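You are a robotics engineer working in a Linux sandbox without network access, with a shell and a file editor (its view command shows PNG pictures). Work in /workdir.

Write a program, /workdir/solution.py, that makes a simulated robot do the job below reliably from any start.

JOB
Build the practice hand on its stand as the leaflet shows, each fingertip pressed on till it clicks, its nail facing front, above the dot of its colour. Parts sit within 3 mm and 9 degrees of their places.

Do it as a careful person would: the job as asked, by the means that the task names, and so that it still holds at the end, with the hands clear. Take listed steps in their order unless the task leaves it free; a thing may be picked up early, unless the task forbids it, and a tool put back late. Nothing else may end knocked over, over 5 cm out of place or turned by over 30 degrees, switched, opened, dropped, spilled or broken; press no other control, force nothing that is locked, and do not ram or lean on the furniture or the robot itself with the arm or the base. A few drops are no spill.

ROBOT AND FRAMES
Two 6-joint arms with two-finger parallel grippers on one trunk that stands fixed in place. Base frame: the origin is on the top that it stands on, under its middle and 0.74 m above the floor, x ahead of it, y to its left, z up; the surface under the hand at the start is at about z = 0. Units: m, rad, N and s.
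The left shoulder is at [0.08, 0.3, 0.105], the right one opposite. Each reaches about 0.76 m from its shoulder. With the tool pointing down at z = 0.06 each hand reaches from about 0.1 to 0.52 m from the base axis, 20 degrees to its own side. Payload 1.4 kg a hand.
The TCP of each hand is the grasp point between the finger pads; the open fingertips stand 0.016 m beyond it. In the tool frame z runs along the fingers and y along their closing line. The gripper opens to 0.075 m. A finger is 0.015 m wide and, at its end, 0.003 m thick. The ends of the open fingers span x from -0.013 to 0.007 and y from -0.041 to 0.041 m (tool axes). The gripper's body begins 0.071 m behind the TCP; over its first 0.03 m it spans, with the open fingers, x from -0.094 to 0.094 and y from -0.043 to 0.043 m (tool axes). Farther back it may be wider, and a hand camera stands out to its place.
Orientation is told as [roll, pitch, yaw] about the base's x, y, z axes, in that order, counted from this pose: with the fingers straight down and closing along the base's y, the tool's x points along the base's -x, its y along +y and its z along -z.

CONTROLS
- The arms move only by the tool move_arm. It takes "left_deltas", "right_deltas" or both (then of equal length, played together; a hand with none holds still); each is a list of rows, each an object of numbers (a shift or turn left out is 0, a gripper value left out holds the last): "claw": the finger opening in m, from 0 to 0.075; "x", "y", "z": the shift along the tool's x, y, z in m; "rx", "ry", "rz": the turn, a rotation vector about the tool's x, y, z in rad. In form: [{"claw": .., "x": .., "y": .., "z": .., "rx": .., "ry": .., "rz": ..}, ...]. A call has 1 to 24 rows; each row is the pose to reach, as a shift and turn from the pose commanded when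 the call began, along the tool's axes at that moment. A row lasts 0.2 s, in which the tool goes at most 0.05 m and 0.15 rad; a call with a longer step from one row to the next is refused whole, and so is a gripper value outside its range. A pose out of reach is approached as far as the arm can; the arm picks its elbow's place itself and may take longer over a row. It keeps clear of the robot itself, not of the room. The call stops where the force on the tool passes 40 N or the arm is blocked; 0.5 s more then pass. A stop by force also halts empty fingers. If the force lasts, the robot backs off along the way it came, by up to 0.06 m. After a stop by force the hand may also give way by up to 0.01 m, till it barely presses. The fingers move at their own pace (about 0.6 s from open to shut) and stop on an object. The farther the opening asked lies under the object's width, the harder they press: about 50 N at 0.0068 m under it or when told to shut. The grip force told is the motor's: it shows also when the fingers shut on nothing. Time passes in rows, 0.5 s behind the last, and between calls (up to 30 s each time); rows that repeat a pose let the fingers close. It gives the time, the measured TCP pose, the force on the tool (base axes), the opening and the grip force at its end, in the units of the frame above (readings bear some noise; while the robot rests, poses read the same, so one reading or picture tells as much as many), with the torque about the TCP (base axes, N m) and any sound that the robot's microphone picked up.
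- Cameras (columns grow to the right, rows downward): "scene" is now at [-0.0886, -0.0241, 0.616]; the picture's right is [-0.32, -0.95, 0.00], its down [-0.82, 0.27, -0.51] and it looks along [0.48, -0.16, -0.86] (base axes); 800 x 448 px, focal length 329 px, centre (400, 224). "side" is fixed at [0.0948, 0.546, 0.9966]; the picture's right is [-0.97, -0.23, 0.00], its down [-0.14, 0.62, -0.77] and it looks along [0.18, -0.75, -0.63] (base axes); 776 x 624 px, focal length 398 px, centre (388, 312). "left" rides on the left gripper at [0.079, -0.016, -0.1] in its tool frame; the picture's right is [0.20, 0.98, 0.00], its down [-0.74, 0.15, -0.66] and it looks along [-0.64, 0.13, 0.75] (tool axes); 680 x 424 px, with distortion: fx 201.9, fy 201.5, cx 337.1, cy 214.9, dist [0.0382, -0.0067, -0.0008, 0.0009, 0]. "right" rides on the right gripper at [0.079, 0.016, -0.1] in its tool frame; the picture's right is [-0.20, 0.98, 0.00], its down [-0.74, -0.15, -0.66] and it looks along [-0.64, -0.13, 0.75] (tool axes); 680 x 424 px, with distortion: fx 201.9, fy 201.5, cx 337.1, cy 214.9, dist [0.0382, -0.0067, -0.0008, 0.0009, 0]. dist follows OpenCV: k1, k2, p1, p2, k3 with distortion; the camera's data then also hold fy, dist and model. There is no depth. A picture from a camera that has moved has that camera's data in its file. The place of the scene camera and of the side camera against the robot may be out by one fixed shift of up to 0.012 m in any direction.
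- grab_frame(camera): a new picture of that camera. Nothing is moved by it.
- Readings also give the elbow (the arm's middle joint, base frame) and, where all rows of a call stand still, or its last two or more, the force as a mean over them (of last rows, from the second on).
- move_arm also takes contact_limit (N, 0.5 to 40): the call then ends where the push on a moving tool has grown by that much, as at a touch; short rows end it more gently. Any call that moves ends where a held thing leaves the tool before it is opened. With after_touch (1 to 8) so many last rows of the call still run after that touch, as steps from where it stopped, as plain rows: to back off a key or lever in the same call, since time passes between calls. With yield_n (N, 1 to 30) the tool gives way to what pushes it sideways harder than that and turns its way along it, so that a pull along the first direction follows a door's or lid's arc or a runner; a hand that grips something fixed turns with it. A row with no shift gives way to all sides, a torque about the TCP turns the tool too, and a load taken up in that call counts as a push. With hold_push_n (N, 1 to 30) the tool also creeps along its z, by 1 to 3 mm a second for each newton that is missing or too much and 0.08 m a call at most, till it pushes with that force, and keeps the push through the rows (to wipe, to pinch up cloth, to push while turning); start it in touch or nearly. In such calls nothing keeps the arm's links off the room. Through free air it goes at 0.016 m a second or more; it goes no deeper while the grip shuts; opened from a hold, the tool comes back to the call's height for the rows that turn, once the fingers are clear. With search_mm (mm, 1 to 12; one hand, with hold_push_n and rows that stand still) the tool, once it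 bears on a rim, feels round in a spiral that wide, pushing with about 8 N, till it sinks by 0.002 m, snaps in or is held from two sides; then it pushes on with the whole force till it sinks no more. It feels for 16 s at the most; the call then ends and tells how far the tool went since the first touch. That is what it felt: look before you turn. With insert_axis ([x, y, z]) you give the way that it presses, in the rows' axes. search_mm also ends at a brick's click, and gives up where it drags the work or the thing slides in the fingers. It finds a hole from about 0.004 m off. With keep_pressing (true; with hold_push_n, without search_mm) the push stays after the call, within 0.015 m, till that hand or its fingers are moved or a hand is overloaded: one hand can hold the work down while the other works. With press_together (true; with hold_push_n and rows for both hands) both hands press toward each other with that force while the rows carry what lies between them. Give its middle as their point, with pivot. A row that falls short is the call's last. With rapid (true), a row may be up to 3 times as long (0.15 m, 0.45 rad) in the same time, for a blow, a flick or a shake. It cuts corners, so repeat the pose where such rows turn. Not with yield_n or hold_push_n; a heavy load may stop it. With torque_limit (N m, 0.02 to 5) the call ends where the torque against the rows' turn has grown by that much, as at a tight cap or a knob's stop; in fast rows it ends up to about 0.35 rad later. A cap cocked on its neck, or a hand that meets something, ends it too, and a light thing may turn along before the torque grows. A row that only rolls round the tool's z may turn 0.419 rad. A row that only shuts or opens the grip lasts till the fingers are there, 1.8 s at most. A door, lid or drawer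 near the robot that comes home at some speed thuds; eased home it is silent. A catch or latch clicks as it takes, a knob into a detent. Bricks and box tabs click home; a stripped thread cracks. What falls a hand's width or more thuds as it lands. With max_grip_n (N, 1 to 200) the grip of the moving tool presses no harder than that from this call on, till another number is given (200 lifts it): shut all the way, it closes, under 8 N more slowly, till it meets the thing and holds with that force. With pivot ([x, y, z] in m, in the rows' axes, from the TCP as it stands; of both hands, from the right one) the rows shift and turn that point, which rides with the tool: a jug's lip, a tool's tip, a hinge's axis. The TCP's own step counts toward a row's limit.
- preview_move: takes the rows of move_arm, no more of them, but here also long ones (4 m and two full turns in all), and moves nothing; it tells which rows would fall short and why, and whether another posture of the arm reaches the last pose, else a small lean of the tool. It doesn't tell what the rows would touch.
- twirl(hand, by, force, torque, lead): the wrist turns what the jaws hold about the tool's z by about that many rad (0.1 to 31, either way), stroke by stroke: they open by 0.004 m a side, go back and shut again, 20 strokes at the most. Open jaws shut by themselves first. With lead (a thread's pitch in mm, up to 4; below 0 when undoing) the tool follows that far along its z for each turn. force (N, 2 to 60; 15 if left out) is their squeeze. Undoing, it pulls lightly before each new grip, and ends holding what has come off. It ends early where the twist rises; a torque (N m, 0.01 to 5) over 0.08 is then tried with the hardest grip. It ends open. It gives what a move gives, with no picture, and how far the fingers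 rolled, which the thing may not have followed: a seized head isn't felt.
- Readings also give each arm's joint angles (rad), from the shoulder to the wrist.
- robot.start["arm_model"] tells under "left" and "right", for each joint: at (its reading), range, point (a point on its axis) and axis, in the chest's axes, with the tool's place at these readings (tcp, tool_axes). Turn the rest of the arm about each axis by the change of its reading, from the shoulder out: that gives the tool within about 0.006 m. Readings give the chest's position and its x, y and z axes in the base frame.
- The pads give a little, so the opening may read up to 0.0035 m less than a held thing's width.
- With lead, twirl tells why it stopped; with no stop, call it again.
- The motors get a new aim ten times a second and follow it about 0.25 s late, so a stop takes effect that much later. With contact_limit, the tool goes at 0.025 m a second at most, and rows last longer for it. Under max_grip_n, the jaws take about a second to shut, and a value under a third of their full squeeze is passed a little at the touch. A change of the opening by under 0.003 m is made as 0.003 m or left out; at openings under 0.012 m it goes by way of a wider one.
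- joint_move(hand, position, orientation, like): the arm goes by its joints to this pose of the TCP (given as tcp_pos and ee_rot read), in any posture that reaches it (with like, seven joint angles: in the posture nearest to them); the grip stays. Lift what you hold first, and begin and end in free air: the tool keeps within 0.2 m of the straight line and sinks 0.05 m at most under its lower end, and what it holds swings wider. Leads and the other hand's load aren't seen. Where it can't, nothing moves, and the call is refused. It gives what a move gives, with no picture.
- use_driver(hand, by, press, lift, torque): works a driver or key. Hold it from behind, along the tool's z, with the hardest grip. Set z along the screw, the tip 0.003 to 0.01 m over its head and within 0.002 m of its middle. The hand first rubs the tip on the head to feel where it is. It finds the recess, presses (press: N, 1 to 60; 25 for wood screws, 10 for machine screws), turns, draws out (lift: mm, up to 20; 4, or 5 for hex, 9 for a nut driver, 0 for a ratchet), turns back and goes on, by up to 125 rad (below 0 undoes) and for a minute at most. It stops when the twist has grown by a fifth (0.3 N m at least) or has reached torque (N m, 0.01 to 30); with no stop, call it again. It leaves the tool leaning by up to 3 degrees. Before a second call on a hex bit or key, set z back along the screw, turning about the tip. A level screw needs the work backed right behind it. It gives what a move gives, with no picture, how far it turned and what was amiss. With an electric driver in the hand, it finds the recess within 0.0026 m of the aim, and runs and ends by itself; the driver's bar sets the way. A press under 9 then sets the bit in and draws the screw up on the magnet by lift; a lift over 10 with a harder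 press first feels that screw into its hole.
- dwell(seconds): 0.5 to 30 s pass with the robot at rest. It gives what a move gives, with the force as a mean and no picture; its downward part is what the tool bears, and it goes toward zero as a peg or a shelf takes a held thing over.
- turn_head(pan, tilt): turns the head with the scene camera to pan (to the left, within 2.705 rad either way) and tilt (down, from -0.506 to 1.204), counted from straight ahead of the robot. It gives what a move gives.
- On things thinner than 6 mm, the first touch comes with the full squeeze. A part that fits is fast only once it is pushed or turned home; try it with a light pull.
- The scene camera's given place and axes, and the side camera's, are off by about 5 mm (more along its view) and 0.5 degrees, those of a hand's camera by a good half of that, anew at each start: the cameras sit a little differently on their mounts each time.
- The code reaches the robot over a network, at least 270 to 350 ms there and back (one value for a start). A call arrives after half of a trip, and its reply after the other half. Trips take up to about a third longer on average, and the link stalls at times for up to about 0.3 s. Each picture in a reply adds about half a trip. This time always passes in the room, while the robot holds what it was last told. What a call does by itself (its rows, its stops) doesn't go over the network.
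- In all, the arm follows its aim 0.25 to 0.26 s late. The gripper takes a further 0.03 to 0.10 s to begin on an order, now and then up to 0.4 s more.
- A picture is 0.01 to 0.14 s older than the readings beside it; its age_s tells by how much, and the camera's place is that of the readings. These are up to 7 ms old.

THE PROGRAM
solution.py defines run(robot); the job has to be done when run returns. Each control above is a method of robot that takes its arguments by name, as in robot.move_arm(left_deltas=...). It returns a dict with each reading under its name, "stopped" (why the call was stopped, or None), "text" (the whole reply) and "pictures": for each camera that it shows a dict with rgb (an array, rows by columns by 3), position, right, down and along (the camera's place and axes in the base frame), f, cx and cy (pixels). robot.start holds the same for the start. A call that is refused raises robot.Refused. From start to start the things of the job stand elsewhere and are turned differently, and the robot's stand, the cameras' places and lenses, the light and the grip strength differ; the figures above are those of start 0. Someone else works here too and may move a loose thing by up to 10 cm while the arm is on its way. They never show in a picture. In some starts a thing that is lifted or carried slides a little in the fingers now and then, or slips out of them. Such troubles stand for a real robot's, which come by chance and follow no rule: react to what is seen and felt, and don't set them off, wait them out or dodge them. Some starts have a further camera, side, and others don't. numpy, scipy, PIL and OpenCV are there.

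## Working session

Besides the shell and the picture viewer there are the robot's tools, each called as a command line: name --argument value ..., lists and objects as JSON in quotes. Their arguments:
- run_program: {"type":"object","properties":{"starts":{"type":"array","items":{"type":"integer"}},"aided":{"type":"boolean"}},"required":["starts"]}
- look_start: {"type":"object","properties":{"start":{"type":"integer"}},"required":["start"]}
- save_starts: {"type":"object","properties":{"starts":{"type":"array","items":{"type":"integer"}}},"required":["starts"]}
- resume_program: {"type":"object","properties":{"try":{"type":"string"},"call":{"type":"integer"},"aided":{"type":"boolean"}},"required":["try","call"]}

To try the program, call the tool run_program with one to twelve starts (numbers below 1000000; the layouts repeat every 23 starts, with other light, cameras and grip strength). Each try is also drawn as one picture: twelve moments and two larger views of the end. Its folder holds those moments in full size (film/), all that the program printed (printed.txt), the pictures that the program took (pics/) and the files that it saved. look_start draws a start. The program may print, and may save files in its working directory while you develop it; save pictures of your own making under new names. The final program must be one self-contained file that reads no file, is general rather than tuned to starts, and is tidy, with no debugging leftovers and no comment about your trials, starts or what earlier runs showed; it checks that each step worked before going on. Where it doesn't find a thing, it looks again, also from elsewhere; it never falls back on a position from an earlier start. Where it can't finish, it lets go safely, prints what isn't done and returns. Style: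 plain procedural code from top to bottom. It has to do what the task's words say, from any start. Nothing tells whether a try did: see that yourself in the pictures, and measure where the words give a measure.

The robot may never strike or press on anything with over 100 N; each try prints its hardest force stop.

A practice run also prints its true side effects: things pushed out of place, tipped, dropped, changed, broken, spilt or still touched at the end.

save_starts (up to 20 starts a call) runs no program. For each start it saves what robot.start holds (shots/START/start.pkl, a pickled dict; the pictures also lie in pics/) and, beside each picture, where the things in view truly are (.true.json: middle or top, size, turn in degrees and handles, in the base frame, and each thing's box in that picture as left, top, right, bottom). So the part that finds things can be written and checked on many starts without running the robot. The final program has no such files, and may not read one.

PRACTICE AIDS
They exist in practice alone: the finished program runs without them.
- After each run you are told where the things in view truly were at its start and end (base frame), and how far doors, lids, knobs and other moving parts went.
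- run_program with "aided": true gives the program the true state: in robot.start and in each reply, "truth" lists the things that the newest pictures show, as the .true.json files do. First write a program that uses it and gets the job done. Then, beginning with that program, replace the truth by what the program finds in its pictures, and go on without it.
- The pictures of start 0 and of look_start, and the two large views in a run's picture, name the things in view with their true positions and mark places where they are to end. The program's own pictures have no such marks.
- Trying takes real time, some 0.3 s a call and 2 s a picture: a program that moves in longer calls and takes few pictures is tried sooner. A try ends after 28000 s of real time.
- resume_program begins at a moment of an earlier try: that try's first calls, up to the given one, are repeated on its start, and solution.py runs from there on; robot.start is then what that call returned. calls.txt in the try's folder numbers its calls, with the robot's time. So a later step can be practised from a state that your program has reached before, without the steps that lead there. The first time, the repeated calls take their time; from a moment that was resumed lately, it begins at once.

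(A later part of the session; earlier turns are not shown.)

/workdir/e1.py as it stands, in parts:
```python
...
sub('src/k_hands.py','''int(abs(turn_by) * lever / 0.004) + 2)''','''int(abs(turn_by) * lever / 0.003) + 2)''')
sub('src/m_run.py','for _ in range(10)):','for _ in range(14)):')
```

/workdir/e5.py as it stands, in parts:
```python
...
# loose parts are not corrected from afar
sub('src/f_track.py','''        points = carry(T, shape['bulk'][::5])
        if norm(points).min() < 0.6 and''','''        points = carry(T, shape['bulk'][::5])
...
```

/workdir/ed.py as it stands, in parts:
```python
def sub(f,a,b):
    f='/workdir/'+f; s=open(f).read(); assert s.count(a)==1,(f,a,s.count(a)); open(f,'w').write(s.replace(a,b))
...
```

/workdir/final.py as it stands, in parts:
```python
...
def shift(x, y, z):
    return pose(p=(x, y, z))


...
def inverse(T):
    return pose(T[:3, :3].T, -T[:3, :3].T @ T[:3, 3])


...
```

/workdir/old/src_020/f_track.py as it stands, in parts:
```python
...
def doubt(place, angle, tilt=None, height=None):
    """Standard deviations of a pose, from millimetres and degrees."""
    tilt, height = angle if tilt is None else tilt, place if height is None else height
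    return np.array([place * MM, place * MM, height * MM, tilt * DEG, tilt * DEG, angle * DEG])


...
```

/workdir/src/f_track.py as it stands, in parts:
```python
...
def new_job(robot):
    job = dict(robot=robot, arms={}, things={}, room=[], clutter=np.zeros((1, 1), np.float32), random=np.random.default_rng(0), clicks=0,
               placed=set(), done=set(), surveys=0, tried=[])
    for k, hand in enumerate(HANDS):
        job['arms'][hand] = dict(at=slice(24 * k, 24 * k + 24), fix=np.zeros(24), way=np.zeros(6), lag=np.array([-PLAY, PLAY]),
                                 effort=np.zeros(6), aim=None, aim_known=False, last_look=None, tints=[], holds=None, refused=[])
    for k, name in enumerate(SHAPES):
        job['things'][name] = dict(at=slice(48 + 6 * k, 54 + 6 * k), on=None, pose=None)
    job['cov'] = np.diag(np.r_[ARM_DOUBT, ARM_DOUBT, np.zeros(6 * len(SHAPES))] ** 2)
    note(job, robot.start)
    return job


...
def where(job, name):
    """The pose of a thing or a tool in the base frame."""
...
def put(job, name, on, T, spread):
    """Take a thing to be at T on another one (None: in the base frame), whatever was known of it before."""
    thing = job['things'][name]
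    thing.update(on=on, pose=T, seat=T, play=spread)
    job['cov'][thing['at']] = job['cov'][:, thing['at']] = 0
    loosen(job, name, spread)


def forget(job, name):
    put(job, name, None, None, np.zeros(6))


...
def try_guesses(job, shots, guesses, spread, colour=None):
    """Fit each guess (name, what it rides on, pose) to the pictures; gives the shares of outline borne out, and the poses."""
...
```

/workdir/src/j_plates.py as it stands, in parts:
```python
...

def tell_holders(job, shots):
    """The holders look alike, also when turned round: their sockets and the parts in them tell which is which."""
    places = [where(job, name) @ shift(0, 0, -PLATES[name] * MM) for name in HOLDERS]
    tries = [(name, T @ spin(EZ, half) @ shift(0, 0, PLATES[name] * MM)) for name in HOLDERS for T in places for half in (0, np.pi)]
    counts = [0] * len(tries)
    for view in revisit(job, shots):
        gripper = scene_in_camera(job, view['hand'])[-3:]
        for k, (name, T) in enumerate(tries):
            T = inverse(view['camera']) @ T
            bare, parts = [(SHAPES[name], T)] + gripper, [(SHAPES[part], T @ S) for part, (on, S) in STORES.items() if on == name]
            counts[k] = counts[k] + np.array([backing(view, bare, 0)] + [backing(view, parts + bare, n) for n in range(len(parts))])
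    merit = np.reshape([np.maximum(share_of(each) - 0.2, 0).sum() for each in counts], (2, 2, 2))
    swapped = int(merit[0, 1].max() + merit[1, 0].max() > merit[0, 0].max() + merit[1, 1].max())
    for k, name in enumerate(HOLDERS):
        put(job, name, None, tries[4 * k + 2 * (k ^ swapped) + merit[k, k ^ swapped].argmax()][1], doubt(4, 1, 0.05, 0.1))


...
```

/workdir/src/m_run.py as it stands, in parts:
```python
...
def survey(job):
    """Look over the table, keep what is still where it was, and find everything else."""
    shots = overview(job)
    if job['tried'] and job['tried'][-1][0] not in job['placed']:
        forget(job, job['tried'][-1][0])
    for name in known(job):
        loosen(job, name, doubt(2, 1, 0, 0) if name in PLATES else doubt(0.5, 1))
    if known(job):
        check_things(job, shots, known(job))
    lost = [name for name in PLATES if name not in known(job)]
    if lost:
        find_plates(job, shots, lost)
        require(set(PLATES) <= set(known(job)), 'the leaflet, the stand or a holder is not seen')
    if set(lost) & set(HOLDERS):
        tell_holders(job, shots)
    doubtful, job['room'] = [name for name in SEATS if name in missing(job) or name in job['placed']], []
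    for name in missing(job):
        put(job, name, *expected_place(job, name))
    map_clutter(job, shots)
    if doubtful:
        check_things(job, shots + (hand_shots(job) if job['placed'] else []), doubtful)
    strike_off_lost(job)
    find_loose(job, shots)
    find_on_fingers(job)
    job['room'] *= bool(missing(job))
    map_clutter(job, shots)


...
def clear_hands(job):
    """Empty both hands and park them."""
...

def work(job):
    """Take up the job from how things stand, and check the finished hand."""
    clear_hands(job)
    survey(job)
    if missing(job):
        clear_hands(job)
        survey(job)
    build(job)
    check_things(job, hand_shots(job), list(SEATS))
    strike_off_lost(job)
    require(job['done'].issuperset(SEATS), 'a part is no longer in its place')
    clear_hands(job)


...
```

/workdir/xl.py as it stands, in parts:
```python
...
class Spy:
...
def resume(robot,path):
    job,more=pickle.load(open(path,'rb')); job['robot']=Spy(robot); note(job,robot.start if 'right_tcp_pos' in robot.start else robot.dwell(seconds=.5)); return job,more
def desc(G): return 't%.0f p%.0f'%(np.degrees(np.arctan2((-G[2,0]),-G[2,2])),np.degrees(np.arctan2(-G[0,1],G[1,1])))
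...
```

```bash
cd /workdir && python3 - <<'E'
from ed import sub
sub('src/j_plates.py','''def tell_holders(job, shots):
''','''def square_holders(job, shots):
    """A holder's outline may have caught on its shadow: try it shifted to all sides."""
    stand, steps = where(job, 'stand'), (-0.01, 0, 0.01)
    for name in HOLDERS:
        guesses = [(name, 'stand', inverse(stand) @ where(job, name) @ shift(x, y, 0)) for x in steps for y in steps]
        shares, poses = try_guesses(job, shots, guesses, doubt(4, 2, 0.05, 0.1), GREY)
        put(job, name, None, stand @ poses[shares.argmax()], doubt(3, 1, 0.05, 0.1))


def tell_holders(job, shots):
''')
sub('src/m_run.py','''        tell_holders(job, shots)
''','''        square_holders(job, shots)
        tell_holders(job, shots)
''')
sub('src/m_run.py','''def work(job):
    """Take up the job from how things stand, and check the finished hand."""
    clear_hands(job)
''','''def start_afresh_if_stuck(job):
    """After several rounds without headway, the holders and the parts not yet placed are looked for anew."""
    job['rounds'].append(len(job['done']))
    if job['rounds'].count(len(job['done'])) % 4 == 0:
        for name in {*HOLDERS, *SEATS} - job['placed']:
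            forget(job, name)


def work(job):
    """Take up the job from how things stand, and check the finished hand."""
    clear_hands(job)
    start_afresh_if_stuck(job)
''')
sub('src/f_track.py',"surveys=0, tried=[])","surveys=0, tried=[], rounds=[])")
sub('xl.py',"job['robot']=Spy(robot); note","job.setdefault('rounds',[]); job['robot']=Spy(robot); note")
E
cat src/h_move.py src/i_plan.py src/i_regrip.py src/l_shove.py
```

```text
# ---------------------------------------------------------------- moving
# A joint stays behind its aim by its friction, so each aim is set ahead by the lag last seen in that direction.

PLAY = np.array([8, 19, 18, 21, 21, 13]) * 0.001
SHOULDER = np.eye(6)[1]
ROW_KEYS = ('x', 'y', 'z', 'rx', 'ry', 'rz')
JOINT_SETS = [np.flatnonzero(k >> np.arange(6) & 1) for k in range(64)]


def require(condition, trouble):
    if not condition:
        raise RuntimeError(trouble)


def attempt(step, *details):
    """Do a step, and tell whether it worked."""
    try:
        step(*details)
    except Exception as trouble:
        print(f'Trouble in {step.__name__}: {trouble}.')
        return False
    return True


def take_aim(job, hand):
    """Set the arm's aim to where the arm is, so that it is known again."""
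    reading, arm = job['reading'], job['arms'][hand]
    arm.update(aim=arm['read'], effort=np.zeros(6))
    try:
        note(job, job['robot'].joint_move(hand=hand, position=list(reading[hand + '_tcp_pos']), orientation=list(reading[hand + '_ee_rot'])))
        arm['aim_known'] = True
    except job['robot'].Refused:
        arm['aim_known'] = False


def send(job, hand, aims, claw=None, **options):
    """Take the arm's aim through these joint angles, with rows added where a step is too long for one."""
    arm, steps = job['arms'][hand], []
    require(np.isfinite(aims).all(), 'a pose is out of reach')
    if not arm['aim_known']:
        take_aim(job, hand)
    aims = [arm['aim'], *np.clip(aims, LOWEST + 0.004, HIGHEST - 0.004)]
    for a, b in zip(aims, aims[1:]):
        step = offset(forward(FOOT[hand], a), forward(FOOT[hand], b))
        count = int(max(norm(step[:3]) / 0.042, norm(step[3:]) / 0.13, abs(b - a).max() / 0.25)) + 1
        steps += list(np.linspace(a, b, count + 1)[1:])
    for k in range(0, len(steps), 24):
        now = forward(FOOT[hand], arm['aim'])
        rows = [dict(zip(ROW_KEYS, offset(now, T).tolist())) for T in forward(FOOT[hand], np.array(steps[k:k + 24]))]
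        rows = rows if claw is None else [dict(row, claw=float(np.clip(claw, 0, 0.075))) for row in rows]
        note(job, job['robot'].move_arm(**{hand + '_deltas': rows}, **options))
        stopped = job['reading']['stopped'] or ('it fell short' if 'short by' in job['reading']['text'] else None)
        arm.update(aim=steps[k:k + 24][-1], aim_known=not stopped)
        if stopped:
            ways = np.array(steps[k:] + steps[-1:]) - arm['read']
            onward = ways[norm(ways[:-1] * JOINT_REACH).argmin() + 1]
            arm['refused'].append(arm['read'] + SHUNNED * onward / norm(onward * JOINT_REACH))
        require(not stopped, f'the move was stopped ({stopped})')


def lag_of(arm, way, q):
    """The lead that joints need to go their way (1 or -1), or to rest midway (0); the shoulder's grows with its load."""
    return arm['lag'].mean(0) + way * np.diff(arm['lag'], axis=0)[0] / 2 * (1 + SHOULDER * (0.095 * abs(loads(q)) - 0.58))


def sticking(q):
    """How far each joint may stop from where it is sent."""
    return 0.0025 * np.maximum(1, 0.33 * loads(q)[1] * np.array([0, 1, 1, 0, 0, 0]))


def slop_at(q):
    """How far off in height the tool may stop."""
    return sticking(q)[1] * norm(forward(np.eye(4), q)[:2, 3])


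def follow(job, hand, path, claw=None, in_free_air=True):
    """Take the links through these angles and leave them at rest."""
    arm, path = job['arms'][hand], np.array(path)
    require(np.isfinite(path).all(), 'a pose is out of reach')
    last, going, way, aims = joints_of(job, hand), np.zeros(6), arm['way'], []
    for q, read in zip(path, path - misreading(arm) - sag(path)):
        moving = (abs(q - last) > 0.0008) | (np.sign(q - last) == going)
        going, last = np.where(moving, np.sign(q - last), going), np.where(moving, q, last)
        way = np.where(going == 0, way, going)
        wanted = read + BACKLASH * way
        aims.append(wanted + lag_of(arm, going, q))
    arm.update(way=way, effort=np.zeros(6))
    send(job, hand, aims + aims[-1:] * 2 + [wanted + lag_of(arm, 0, last)], claw)
    short = np.clip(wanted - arm['read'], -0.008, 0.008) * in_free_air
    arm['lag'] += 0.4 * short * np.array([going < 0, going > 0])
    arm['lag'] = np.clip(arm['lag'], PLAY * [[-2.0], [0.1]], PLAY * [[-0.1], [2.0]])


def straight(job, hand, T, step=0.006):
    """Joint angles that take the tool from where it is to T in a straight line."""
    now = where(job, hand)
    way, about = T[:3, 3] - now[:3, 3], offset(now, T)[3:]
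    count = int(max(norm(way) / step, norm(about) / (6 * step))) + 1
    return backward(foot_of(job, hand), np.array([pose(now[:3, :3] @ turn(about * t), now[:3, 3] + way * t) for t in np.arange(1, count + 1) / count]))


def trim(job, hand, riding, goal, allowed, times=4, drift=np.zeros(6)):
    """Bring a pose that rides on the tool to the goal by turning few joints, since each one stops a little off.
    Where it stands too high, it is counted on to drift by so much for each metre as it comes down."""
    scale = (np.eye(6) + np.outer(drift, np.eye(6)[2])) / allowed[:, None]
    for _ in range(times):
        q, T = joints_of(job, hand), where(job, hand) @ riding
        error, slopes = scale @ offset(T, goal), scale @ joint_slopes(foot_of(job, hand), q, T)
        best, least, scatter = np.zeros(6), error @ error - 1, ((0.7 * sticking(q) * slopes) ** 2).sum(0)
        for joints in JOINT_SETS[1:]:
            change = np.zeros(6)
            change[joints] = np.linalg.lstsq(slopes[:, joints], error, rcond=None)[0]
            left = norm(error - slopes @ change) ** 2 + scatter[joints].sum() + (norm(change) / 0.05) ** 2
            if left < least:
                best, least = change, left
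        if not best.any():
            return
        follow(job, hand, [q + best])


def bear(job, hand, riding, steps):
    """Push with a point that rides on the tool: each step is a pose for it and a force and torque in its axes."""
    arm, foot, aims = job['arms'][hand], foot_of(job, hand), []
    for T, wrench in steps:
        q, above = backward(foot, np.array([T, T @ shift(0, 0, 0.004)]) @ inverse(riding))
        require(np.isfinite([q, above]).all(), 'a pose is out of reach')
        arm.update(effort=joint_slopes(foot, q, T).T @ wrench, way=np.sign(q - above))
        aims.append(q - misreading(arm) - sag(q, arm['effort']) + BACKLASH * arm['way'] + lag_of(arm, np.clip((q - above) / 0.003, -1, 1), q) + arm['effort'] / STIFFNESS)
    send(job, hand, aims)


def relax(job, hand):
    """Stop pushing, and leave the links where they are."""
    arm = job['arms'][hand]
    read = arm['read'] + arm['sag'] - sag(arm['read'])
    arm['effort'] = np.zeros(6)
    send(job, hand, [read + lag_of(arm, 0, read)] * 2)


# ---------------------------------------------------------------- finding ways

FREE = 0.022
JOINT_REACH = np.array([0.45, 0.45, 0.4, 0.27, 0.2, 0.14])
TUCKED = np.array([-0.6, 1.45, 1.45, 0, 0])


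def between(a, b, step=0.012):
    return np.linspace(a, b, int(norm((b - a) * JOINT_REACH) / step) + 2)


def way_out(job, hand, q, gap):
    """The way (joint angles, from q on) that leads best from a tight spot into free air, in up to three legs."""
    foot, load, obstacles = foot_of(job, hand), load_of(job, hand), surroundings(job, hand)
    require(np.isfinite(q).all(), 'a pose is out of reach')
    chain, steps, (out, across, _) = q[None], np.arange(0, 0.125, 0.007), turn(EZ * q[0]).T
    for _ in range(3):
        T, best, most = forward(foot, chain[-1]), chain[-1:], -np.inf
        back, side = -T[:3, 2], T[:3, 0]
        for pitch, way in product((0, 2.5, -2.5), (back, EZ + back, EZ, EZ - out, EZ + out, EZ + back - side, EZ + back + side, side, -side)):
            leg = backward(foot, np.array([pose(turn(across * pitch * d) @ T[:3, :3], T[:3, 3] + d * unit(way)) for d in steps]))
            room = room_for(job, hand, leg, gap, load, obstacles, FREE)
            worst, risk = np.minimum.accumulate(room), np.minimum(0.4 * np.cumsum(np.maximum(0.009 - room, 0)), 0.012)
            gain = np.where(worst >= min(0.5 * room[0], room[0] - 0.001), room + 3 * (worst - room[0]) - risk - 0.04 * steps, -np.inf)
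            if gain.max() > most + 0.002:
                best, most = leg[:gain.argmax() + 1], gain.max()
            if most > FREE - 0.006:
                return np.vstack([chain, best[1:]])
        chain = np.vstack([chain, best[1:]])
        if len(best) == 1:
            break
    return chain


def find_way(job, hand, start, goal, gap, wanted):
    """Corners (joint angles) of a way from start to goal that has the wanted room except near its ends; None if none is found."""
    foot, random = foot_of(job, hand), job['random']
    load, obstacles = load_of(job, hand), surroundings(job, hand)
    misread = misreading(job['arms'][hand])
    ends = np.clip([start, goal], LOWEST + misread + 0.01, HIGHEST + misread - 0.01)
    slack = room_for(job, hand, ends, gap, load, obstacles)
    slack = np.minimum(0.7 * slack, slack - 0.001)

    def is_free(q):
        need = (slack + 160 * wanted ** 2 * norm((q[:, None] - ends) * JOINT_REACH)).min(1)
        return room_for(job, hand, q, gap, load, obstacles) >= np.minimum(need, wanted)

    def grow(tree, target):
        way = min(tree, key=lambda way: norm((way[-1] - target) * JOINT_REACH))
        line = between(way[-1], target)
        free = np.cumprod(is_free(line)).sum()
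        tree.append(way + [target if free == len(line) else line[max(free - 3, 0)]])
        return free == len(line)

    trees = [[ends[0]]], [[ends[1]]]
    for k in range(300):
        end, tree = ends[k % 2], trees[k % 2]
        if grow(tree, trees[1 - k % 2][-1][-1]):
            corners, way = trees[0][-1] + trees[1][-1][::-1], [ends[0]]
            while corners:
                farthest = next(n for n in range(len(corners))[::-1] if n == 0 or is_free(between(way[-1], corners[n])).all())
                way, corners = way + [corners[farthest]], corners[farthest + 1:]
            return way
        raised = backward(foot, moved(forward(foot, end), 0.1 * EZ))
        around = raised if k % 6 < 2 and np.isfinite(raised).all() else np.r_[end[0], TUCKED] if k % 6 < 4 else end
        grow(tree, around + (k > 3) * random.uniform(0.1, 0.6) * random.normal([0, -0.4, -0.4, -0.4, 0, 0]))
    return None


def at_half_pace(path):
    """The joints keep better in step when they go slowly."""
    return (np.repeat(path, 2, 0) + np.vstack([path[:1], np.repeat(path, 2, 0)[:-1]])) / 2


def get_clear(job, hand):
    """Leave a tight spot."""
    chain = way_out(job, hand, joints_of(job, hand), job['arms'][hand]['gap'])
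    if len(chain) > 1:
        follow(job, hand, at_half_pace(chain)[2:])


def is_parked(job, hand):
    return abs(joints_of(job, hand) - PARKED[hand]).max() < 0.15


def park(job, hand):
    if not is_parked(job, hand):
        go_to(job, hand, PARKED[hand])


def travel(job, hand, goal, claw=None):
    park(job, OTHER[hand])
    go_to(job, hand, goal, claw)


def go_to(job, hand, goal, claw=None):
    """Take the arm to the goal (joint angles) through free air."""
    get_clear(job, hand)
    gap = max(job['arms'][hand]['gap'], claw or 0)
    corners = next(filter(None, (find_way(job, hand, joints_of(job, hand), goal, gap, wanted) for wanted in (0.027, 0.018, 0.012, 0.007))), None)
    require(corners is not None, 'there is no free way')
    follow(job, hand, [q for a, b in zip(corners, corners[1:]) for q in [*between(a, b, 0.045)[1:], b]], claw)


def come_near(job, hand, aim, gap, check=None, claw=None):
    """Travel to the free air nearest to a tool pose, have a look there, and go the rest of the way; aim gives the pose as it is now known."""
    for _ in range(3):
        T = aim()
        chain = way_out(job, hand, backward(foot_of(job, hand), T), gap)
        travel(job, hand, chain[-1], claw)
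        if check:
            check()
        if norm(offset(T, aim()) * [1, 1, 1, 0.1, 0.1, 0.1]) < 0.015:
            break
    foot = foot_of(job, hand)
    rest = backward(foot, aim() @ inverse(T) @ forward(foot, chain[::-1]))
    within = ease_at(job, hand, rest) > 0
    require(within[-1], 'a pose is out of reach')
    follow(job, hand, at_half_pace(rest[within]))


# ---------------------------------------------------------------- choosing grips

BACK_OFF = 0.022
SLACK, LEEWAY = 0.003, 0.0014
END_ON = -40  # at this tilt of the tool its camera looks along a held part, and cannot tell how that leans


def peg_length(name):
    return abs(peg_of(name)[2]) * MM


def half_width(name, z, around):
    """Half the width of a part at height z (mm), along a line turned from front-to-back."""
    rows = SHAPES[name]['lofts'][0 if z >= 0 else -1] / MM
    a, b, r = (np.interp(z, rows[:, 0], rows[:, k]) for k in (1, 2, 3))
    return (a - r) * abs(np.sin(around * DEG)) + (b - r) * abs(np.cos(around * DEG)) + r


def grip_spots(name):
    """Where a part can be held: height (mm), turn of the closing line from front-to-back (degrees), depth in the jaws (mm), cost."""
    if name == 'wrist':
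        return [(z, around, depth, 0.5 * (around > 0) + 0.5 * (around % 90 > 0)) for z in (32, 22) for around in (0, 60, 75, 90, 105, 120) for depth in (1, 8)]
    if name == 'palm':
        by_faces = [(z, 0, depth, cost) for z, cost in ((73, 0.3), (68, 0), (52, 0.1), (36, 0.4)) for depth in (1, 8)]
        by_tenon = [(-12.5, around, depth, 0) for around in (0, 90) for depth in (4, 8)]
        return by_faces + by_tenon + [(0, around, depth, 6) for around in (80, 85, 90, 95, 100) for depth in (9, 13)]
    if name in FINGERS:
        length = FINGERS[name][0]
        spots = [(length - 7, 9, 0.3), (length - 13, 6, 0.1), (0.6 * length, 2, 0), (0.6 * length, 11, 0.4)]
    else:
        spots = [(11, 7, 0), (13, 10, 0.2), (11, 12.5, 0.6)]
    return [(z, around, depth, cost) for z, depth, cost in spots for around in range(-75, 91, 15)]


def skew_of(tools):
    """How far the jaws close askew on a part's oval, which may turn it: from 0 to 1."""
    return 2 * abs(tools[..., 0, 1] * tools[..., 1, 1])


def grips_on(name):
    """Tool poses in a part's axes that hold it, with the width between the jaws, a cost, and whether it bears a push from below."""
    tilts = np.r_[-130:-60:10, -60:61:5, 70:131:10]
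    leans = np.array([spin(EY, -tilt * DEG) @ pose(POINTING_DOWN) for tilt in tilts])
    tools, widths, costs, firm, part = [], [], [], [], [obstacle(SHAPES[name], np.eye(4))]
    for z, around, depth, cost in grip_spots(name):
        width = round(4 * half_width(name, z, around)) / 2 * MM
        ahead = 0.5 + 0.2 * depth if z else -5.5  # the palm widens above its heel, which only the jaws' front edges can take
        for half_turn in (0, 180):
            each = shift(0, 0, z * MM) @ spin(EZ, (around + half_turn) * DEG) @ leans @ shift(ahead * MM, 0, -depth * MM)
            opened, shut = (clearance(part, balls_at(each, gripper_balls('left', width + more)), 0.01) for more in (0.008, -0.004))
            fits = (opened > 0.0015) & (shut < 0)
            tools.append(each[fits])
            widths.append(np.full(fits.sum(), width))
            firm.append(np.full(fits.sum(), z != 0))
            costs.append(cost + 0.6 * skew_of(each[fits]) + ((tilts[fits] - 10) / 60) ** 2 + 2.5 * np.exp(-((tilts[fits] - END_ON) / 20) ** 2))
    return dict(tool=np.concatenate(tools), width=np.concatenate(widths), cost=np.concatenate(costs), firm=np.concatenate(firm))


def grip_costs(job, hand, name, grips, place, obstacles=None):
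    """What it costs to take or leave a part at a place with each grip; without obstacles, a quick guess."""
    tools, foot = where(job, place['on']) @ place['seat'] @ grips['tool'], foot_of(job, hand)
    rows = np.flatnonzero((tools[:, 2] @ CORNER_BALLS[0].T - CORNER_BALLS[1]).min(1) > 0)
    held, opening = grips['tool'][rows], LEEWAY if place['final'] else SLACK
    stages = [(tools[rows], opening), (tools[rows] @ shift(0, 0, -BACK_OFF), opening), (shift(0, 0, peg_length(name) + 0.012) @ tools[rows], -0.001)]
    angles = np.array([backward(foot, T) for T, _ in stages])
    frames = link_frames(foot, angles[0])
    pressed = place.get('pressed', False)
    effort = torques(frames, frames[-1][:, :3, 3], -25 * EZ * pressed)
    ease = ease_at(job, hand, np.vstack([angles, [angles[0] + effort / STIFFNESS]])).min(0)
    room = np.where(ease > 0.05, 0.012, -1.0)
    if obstacles is not None:
        for q, opening in zip([*angles, angles[:2].mean(0)], [opening, opening, -0.001, opening]):
            for width in np.unique(grips['width']):
                some = np.flatnonzero((room > 0.0006) & (grips['width'][rows] == width))
                room[some] = np.minimum(room[some], room_for(job, hand, q[some], width + 2 * opening, NO_LOAD, obstacles, 0.012))
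    costs = np.full(len(tools), np.inf, np.float32)
    cost = 0.002 / np.maximum(room, 0.0006) + 0.04 / np.maximum(ease, 0.05) + 0.6 * (obstacles is None)
    stretch = np.maximum(1.05 - angles[..., 2].min(0), 0)
    cost += 0.3 * norm(effort[:, 3:]) + 15 * stretch ** 2 + pressed * (5 * skew_of(held) + 8 * ramp(held[:, 2, 2], -0.5, 0))
    cost += 9 * ~grips['firm'][rows] * (place['seat'][2, 2] > 0.9)
    if place['socket']:
        mouth = (inverse(MOUNT[hand]) @ np.linalg.inv(held) @ [0, 0, -peg_length(name) - 0.025, 1]).T
        cost += 25 * stretch ** 2 + 2.5 * np.maximum(1.2 - angles[0, :, 2], 0) + 15 * ramp(-mouth[1] / mouth[2], 0.85, 1.1)
        cost += 7 * (name == 'wrist') * abs(held[:, 0, 1]) + np.where(grips['firm'][rows], 0, np.inf)
    costs[rows] = np.where(room > 0.0006, cost, np.inf)
    return costs


CORNER_BALLS = np.array([(5, 0, 16, 1000), (-94, 0, -49, 1000), (88, 0, -113, 1000), (-44, 50, -79, 1000), (-44, -50, -79, 1000)]) * MM, np.array([0, 0, 24, 12, 12]) * MM


# ---------------------------------------------------------------- planning the way of a part

ROBOT_POSTS = [post(*T[:2, 3], 0, 0.1, 0.1) for T in (np.eye(4), *FOOT.values())]


def ground_at(job, place):
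    """The height of what a loose part would rest on there."""
    tops = [PLATES[name] * MM for name in known(job) if name in ('stand', *HOLDERS)
            and distance(SHAPES[name]['lofts'][:1], carry(inverse(where(job, name)), place[None]) * [1, 1, 0] - 0.005 * EZ) < 0]
    if job['placed'] == {'wrist'} and 'wrist' in known(job):
        top = (where(job, 'wrist') @ SEATS['palm'][1])[:3, 3]
        tops += [top[2]] * int(norm(place - top) < 0.075 and place[2] > top[2] - 0.015)
    return max(tops, default=0.0)


def height_of(job, name, T):
    """How far a part at pose T is above what it would rest on."""
    points = carry(T, SHAPES[name]['hull'])
    lowest = points[points[:, 2].argmin()]
    return lowest[2] - ground_at(job, lowest)


def is_upright(name, T):
    return T[2, 2] > np.cos((3 if name == 'wrist' else 14) * DEG)


def free_spots(job, name, base, span):
    """Random spots, on the holders or between what stands on the table, that are level within one radius and free within another."""
    random, plates = job['random'], [where(job, plate) for plate in ('stand', *HOLDERS)]
    spots = [carry(T, random.uniform(-1, 1, (15, 3)) * [0.1 - base, 0.12 - base, 0]) for T in plates[1:]]
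    spots += [random.dirichlet([0.4] * 6, 40) @ [T[:3, 3] for T in (*plates, where(job, 'leaflet'), *FOOT.values())]]
    stores = np.array([(where(job, on) @ T)[:3, 3] for on, T in STORES.values()])
    things = surroundings(job, 'left', [name, *HOLDERS]) + ROBOT_POSTS
    for spot in np.vstack(spots):
        grounds = {ground_at(job, spot + base * turn(EZ * angle)[0]) for angle in np.arange(8) * np.pi / 4}
        spot = np.r_[spot[:2], max(grounds)]
        room = min(norm(stores - spot).min() - base - 0.008, clearance(things, np.r_[spot, span][None, None])[0])
        if len(grounds) == 1 and room > 0.005 and sample(job['clutter'], spot[None, :2] / CELL + 50)[0] < 0.002:
            yield spot


def resting_places(job, name, rested):
    """Some places where a part can be left to be taken anew: in its socket on the holder, standing, or lying on the side that it lay on.
    The palm can also lie across the top of the wrist, which is high enough for a jaw to get under it."""
    places = [dict(on=STORES[name][0], seat=STORES[name][1] @ spin(EZ, half), socket=True, cost=3) for half in (0, np.pi) if name not in TIPS]
    for yaw, face in product((np.arange(12) + job['random'].random()) * 30 * DEG, (-1, 1) * (name == 'palm')):
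        seat = SEATS[name][1] @ spin(EZ, yaw) @ spin(EX, face * 92 * DEG) @ shift(-4 * MM, face * 15.7 * MM, -38 * MM)
        places.append(dict(on='wrist', seat=seat, socket=False, cost=3))
    attitudes = [(np.eye(3), 2 if name in TIPS else 2.5 if name == 'wrist' else 6)]
    attitudes += [(turn(EX * np.copysign(91 * DEG, rested[2, 1])), 2.5)] * int(rested[2, 2] < 0.8)
    for R, cost in attitudes:
        outline = SHAPES[name]['hull'] @ R.T
        low = outline[outline[:, 2] < outline[:, 2].min() + 0.015]
        middle = np.r_[low[:, :2].min(0) / 2 + low[:, :2].max(0) / 2, low[:, 2].min()]
        for spot in free_spots(job, name, *(norm((points - middle)[:, :2]).max() + 0.008 for points in (low, outline))):
            seats = [shift(*spot) @ spin(EZ, yaw) @ pose(R, -middle) for yaw in (np.arange(6) + job['random'].random()) * 60 * DEG]
            places += [dict(on=None, seat=seat, socket=False, cost=cost + 0.5 * (spot[2] == 0)) for seat in seats]
    return [dict(place, final=False) for place in places]


def cheapest_chain(costs, grip_cost, place_cost, goals):
    """The cheapest way from the first place to a goal in at most three moves, as (cost, [(from, grip, to), ...])."""
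    best, chains = np.float32([0] + [np.inf] * (len(costs) - 1)), [[]] * len(costs)
    for _ in range(3):
        taking = best[:, None] + costs
        source = taking.argmin(0)
        leaving = taking.min(0) + grip_cost + costs + place_cost[:, None]
        grip = leaving.argmin(1)
        better = leaving.min(1) < best
        chains = [chains[source[grip[k]]] + [(source[grip[k]], grip[k], k)] if better[k] else chains[k] for k in range(len(costs))]
        best = np.minimum(best, leaving.min(1))
    goal = min(goals, key=lambda k: best[k])
    return best[goal], chains[goal]


def plan_moves(job, name):
    """The moves (hand, grip, place) that bring a part to its seat; empty if there are none. A tip may be left on its stud, to be pressed on with another grip."""
    grips, (on, seat) = grips_on(name), SEATS[name]
    count = len(grips['cost'])
    for T in [T for part, T in job['tried'] if part == name]:
        grips['cost'] += 1.0 * (np.einsum('nij,ij->n', grips['tool'][:, :3, :3], T[:3, :3]) > 1 + 2 * np.cos(12 * DEG))
    places = [dict(on=None, seat=where(job, name), socket=False, final=False, cost=0)]
    places += [dict(on=on, seat=T, socket=True, final=True, pressed=name in TIPS, cost=0) for T in alike(name, seat)]
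    goals, obstacles = range(1, len(places)), [surroundings(job, hand, [name]) for hand in HANDS]
    if name in TIPS and name not in job['placed']:
        places.append(dict(places[1], pressed=False, cost=2.5))
    costs, checked = np.zeros((0, 2 * count), np.float32), set()
    for limit in [np.inf] if name in job['placed'] else [5.5, 10, 11, 13, 17, np.inf, np.inf, np.inf]:
        costs = np.vstack([costs] + [np.concatenate([grip_costs(job, hand, name, grips, place) for hand in HANDS]) for place in places[len(costs):]])
        while True:
            cost, chain = cheapest_chain(costs, np.float32(np.tile(grips['cost'], 2)), np.float32([place['cost'] for place in places]), goals)
            doubtful = {(k, grip // count) for a, grip, b in chain for k in (a, b)} - checked
            if not doubtful:
                break
            for k, side in doubtful:
                costs[k, side * count:][:count] = grip_costs(job, HANDS[side], name, grips, places[k], obstacles[side])
            checked |= doubtful
        if cost < limit:
            return [(HANDS[grip // count], {key: value[grip % count] for key, value in grips.items()}, dict(places[b], total=cost)) for _, grip, b in chain]
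        places += resting_places(job, name, places[0]['seat'])
    return []


# ---------------------------------------------------------------- freeing a part that no grip can take

def shoving_ways(job, name):
    """Level shifts of a loose part that run it into nothing and keep it on the table, those that free it best first."""
    T, random = where(job, name), job['random']
    middle, others = carry(T, SHAPES[name]['centre']), surroundings(job, 'left', [name]) + ROBOT_POSTS
    points = carry(T, SHAPES[name]['hull'][::3])
    ways = np.array([length * turn(EZ * angle)[0] for angle in np.arange(0, 360, 12) * DEG for length in (0.035, 0.07)])
    rooms = np.array([clearance(others, np.insert(points + share * ways[:, None] + 0.003 * EZ, 3, 0, 2)) for share in (0, 0.3, 0.6, 1)])
    outside = beyond(job, ('stand', *HOLDERS), np.vstack([middle + ways, middle]))
    fine = (rooms.min(0) > np.minimum(rooms[0], 0) - 0.004) & (outside[:-1] < max(outside[-1], 0))
    reach = np.min([abs(norm(middle + ways - foot[:3, 3]) - 0.33) for foot in FOOT.values()], 0)
    return ways[fine][(0.3 * reach - rooms[-1] + random.normal(0, 0.004, len(ways)))[fine].argsort()]


def shoving_stroke(job, hand, name, way):
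    """The first and the last tool pose of a stroke with which the shut jaws shift a part so far; None if there is no room for one."""
    T, random, count = where(job, name), job['random'], 1000
    middle, foot = carry(T, SHAPES[name]['centre']), foot_of(job, hand)
    behind = -((carry(T, SHAPES[name]['hull']) - middle) @ unit(way)).min()
    line = middle + np.linspace(-behind - 0.02, norm(way) - 0.6 * behind, 8)[:, None] * unit(way)
    leans = random.normal(0, 0.5, (count, 3)) * [1, 1, 0]
    tools = np.array([pose(turn(lean) @ turn(EZ * random.uniform(0, 2 * np.pi)) @ POINTING_DOWN) @ shift(0, 0, -0.016) for lean in leans])
    height = max(ground_at(job, place) for place in line) + 0.008
    strokes = np.array([shift(*place[:2], height) @ tools for place in line])
    room = room_for(job, hand, backward(foot, strokes[0]), 0, NO_LOAD, surroundings(job, hand))
    for stage in strokes[1:]:
        some = np.flatnonzero(room > 0.003)
        room[some] = np.minimum(room[some], room_for(job, hand, backward(foot, stage[some]), 0, NO_LOAD, surroundings(job, hand, [name])))
    best = np.where(room > 0.003, 0.005 / np.maximum(room, 0.003) + norm(leans) + 3 * np.maximum(1 - backward(foot, strokes[0])[:, 2], 0), np.inf).argmin()
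    return strokes[[0, -1], best] if room[best] > 0.003 else None


def shove(job, name):
    """Push a loose part a little way into the open; it then has to be found anew."""
    strokes = ((hand, way, shoving_stroke(job, hand, name, way)) for way in shoving_ways(job, name) for hand in HANDS)
    hand, way, stroke = next((each for each in strokes if each[2] is not None), [None] * 3)
    require(hand, f'the {name} can neither be taken nor pushed')
    job['tried'].append((name, np.eye(4)))
    come_near(job, hand, lambda: stroke[0], 0, lambda: make_sure(job, hand, name), claw=0)
    trim(job, hand, np.eye(4), stroke[0], np.array([2, 2, 1.5, 40, 40, 40]) * MM, 2)
    follow(job, hand, straight(job, hand, stroke[1], 0.004), in_free_air=False)
    put(job, name, None, moved(where(job, name), way), doubt(5, 10))
    follow(job, hand, straight(job, hand, stroke[0]))
```

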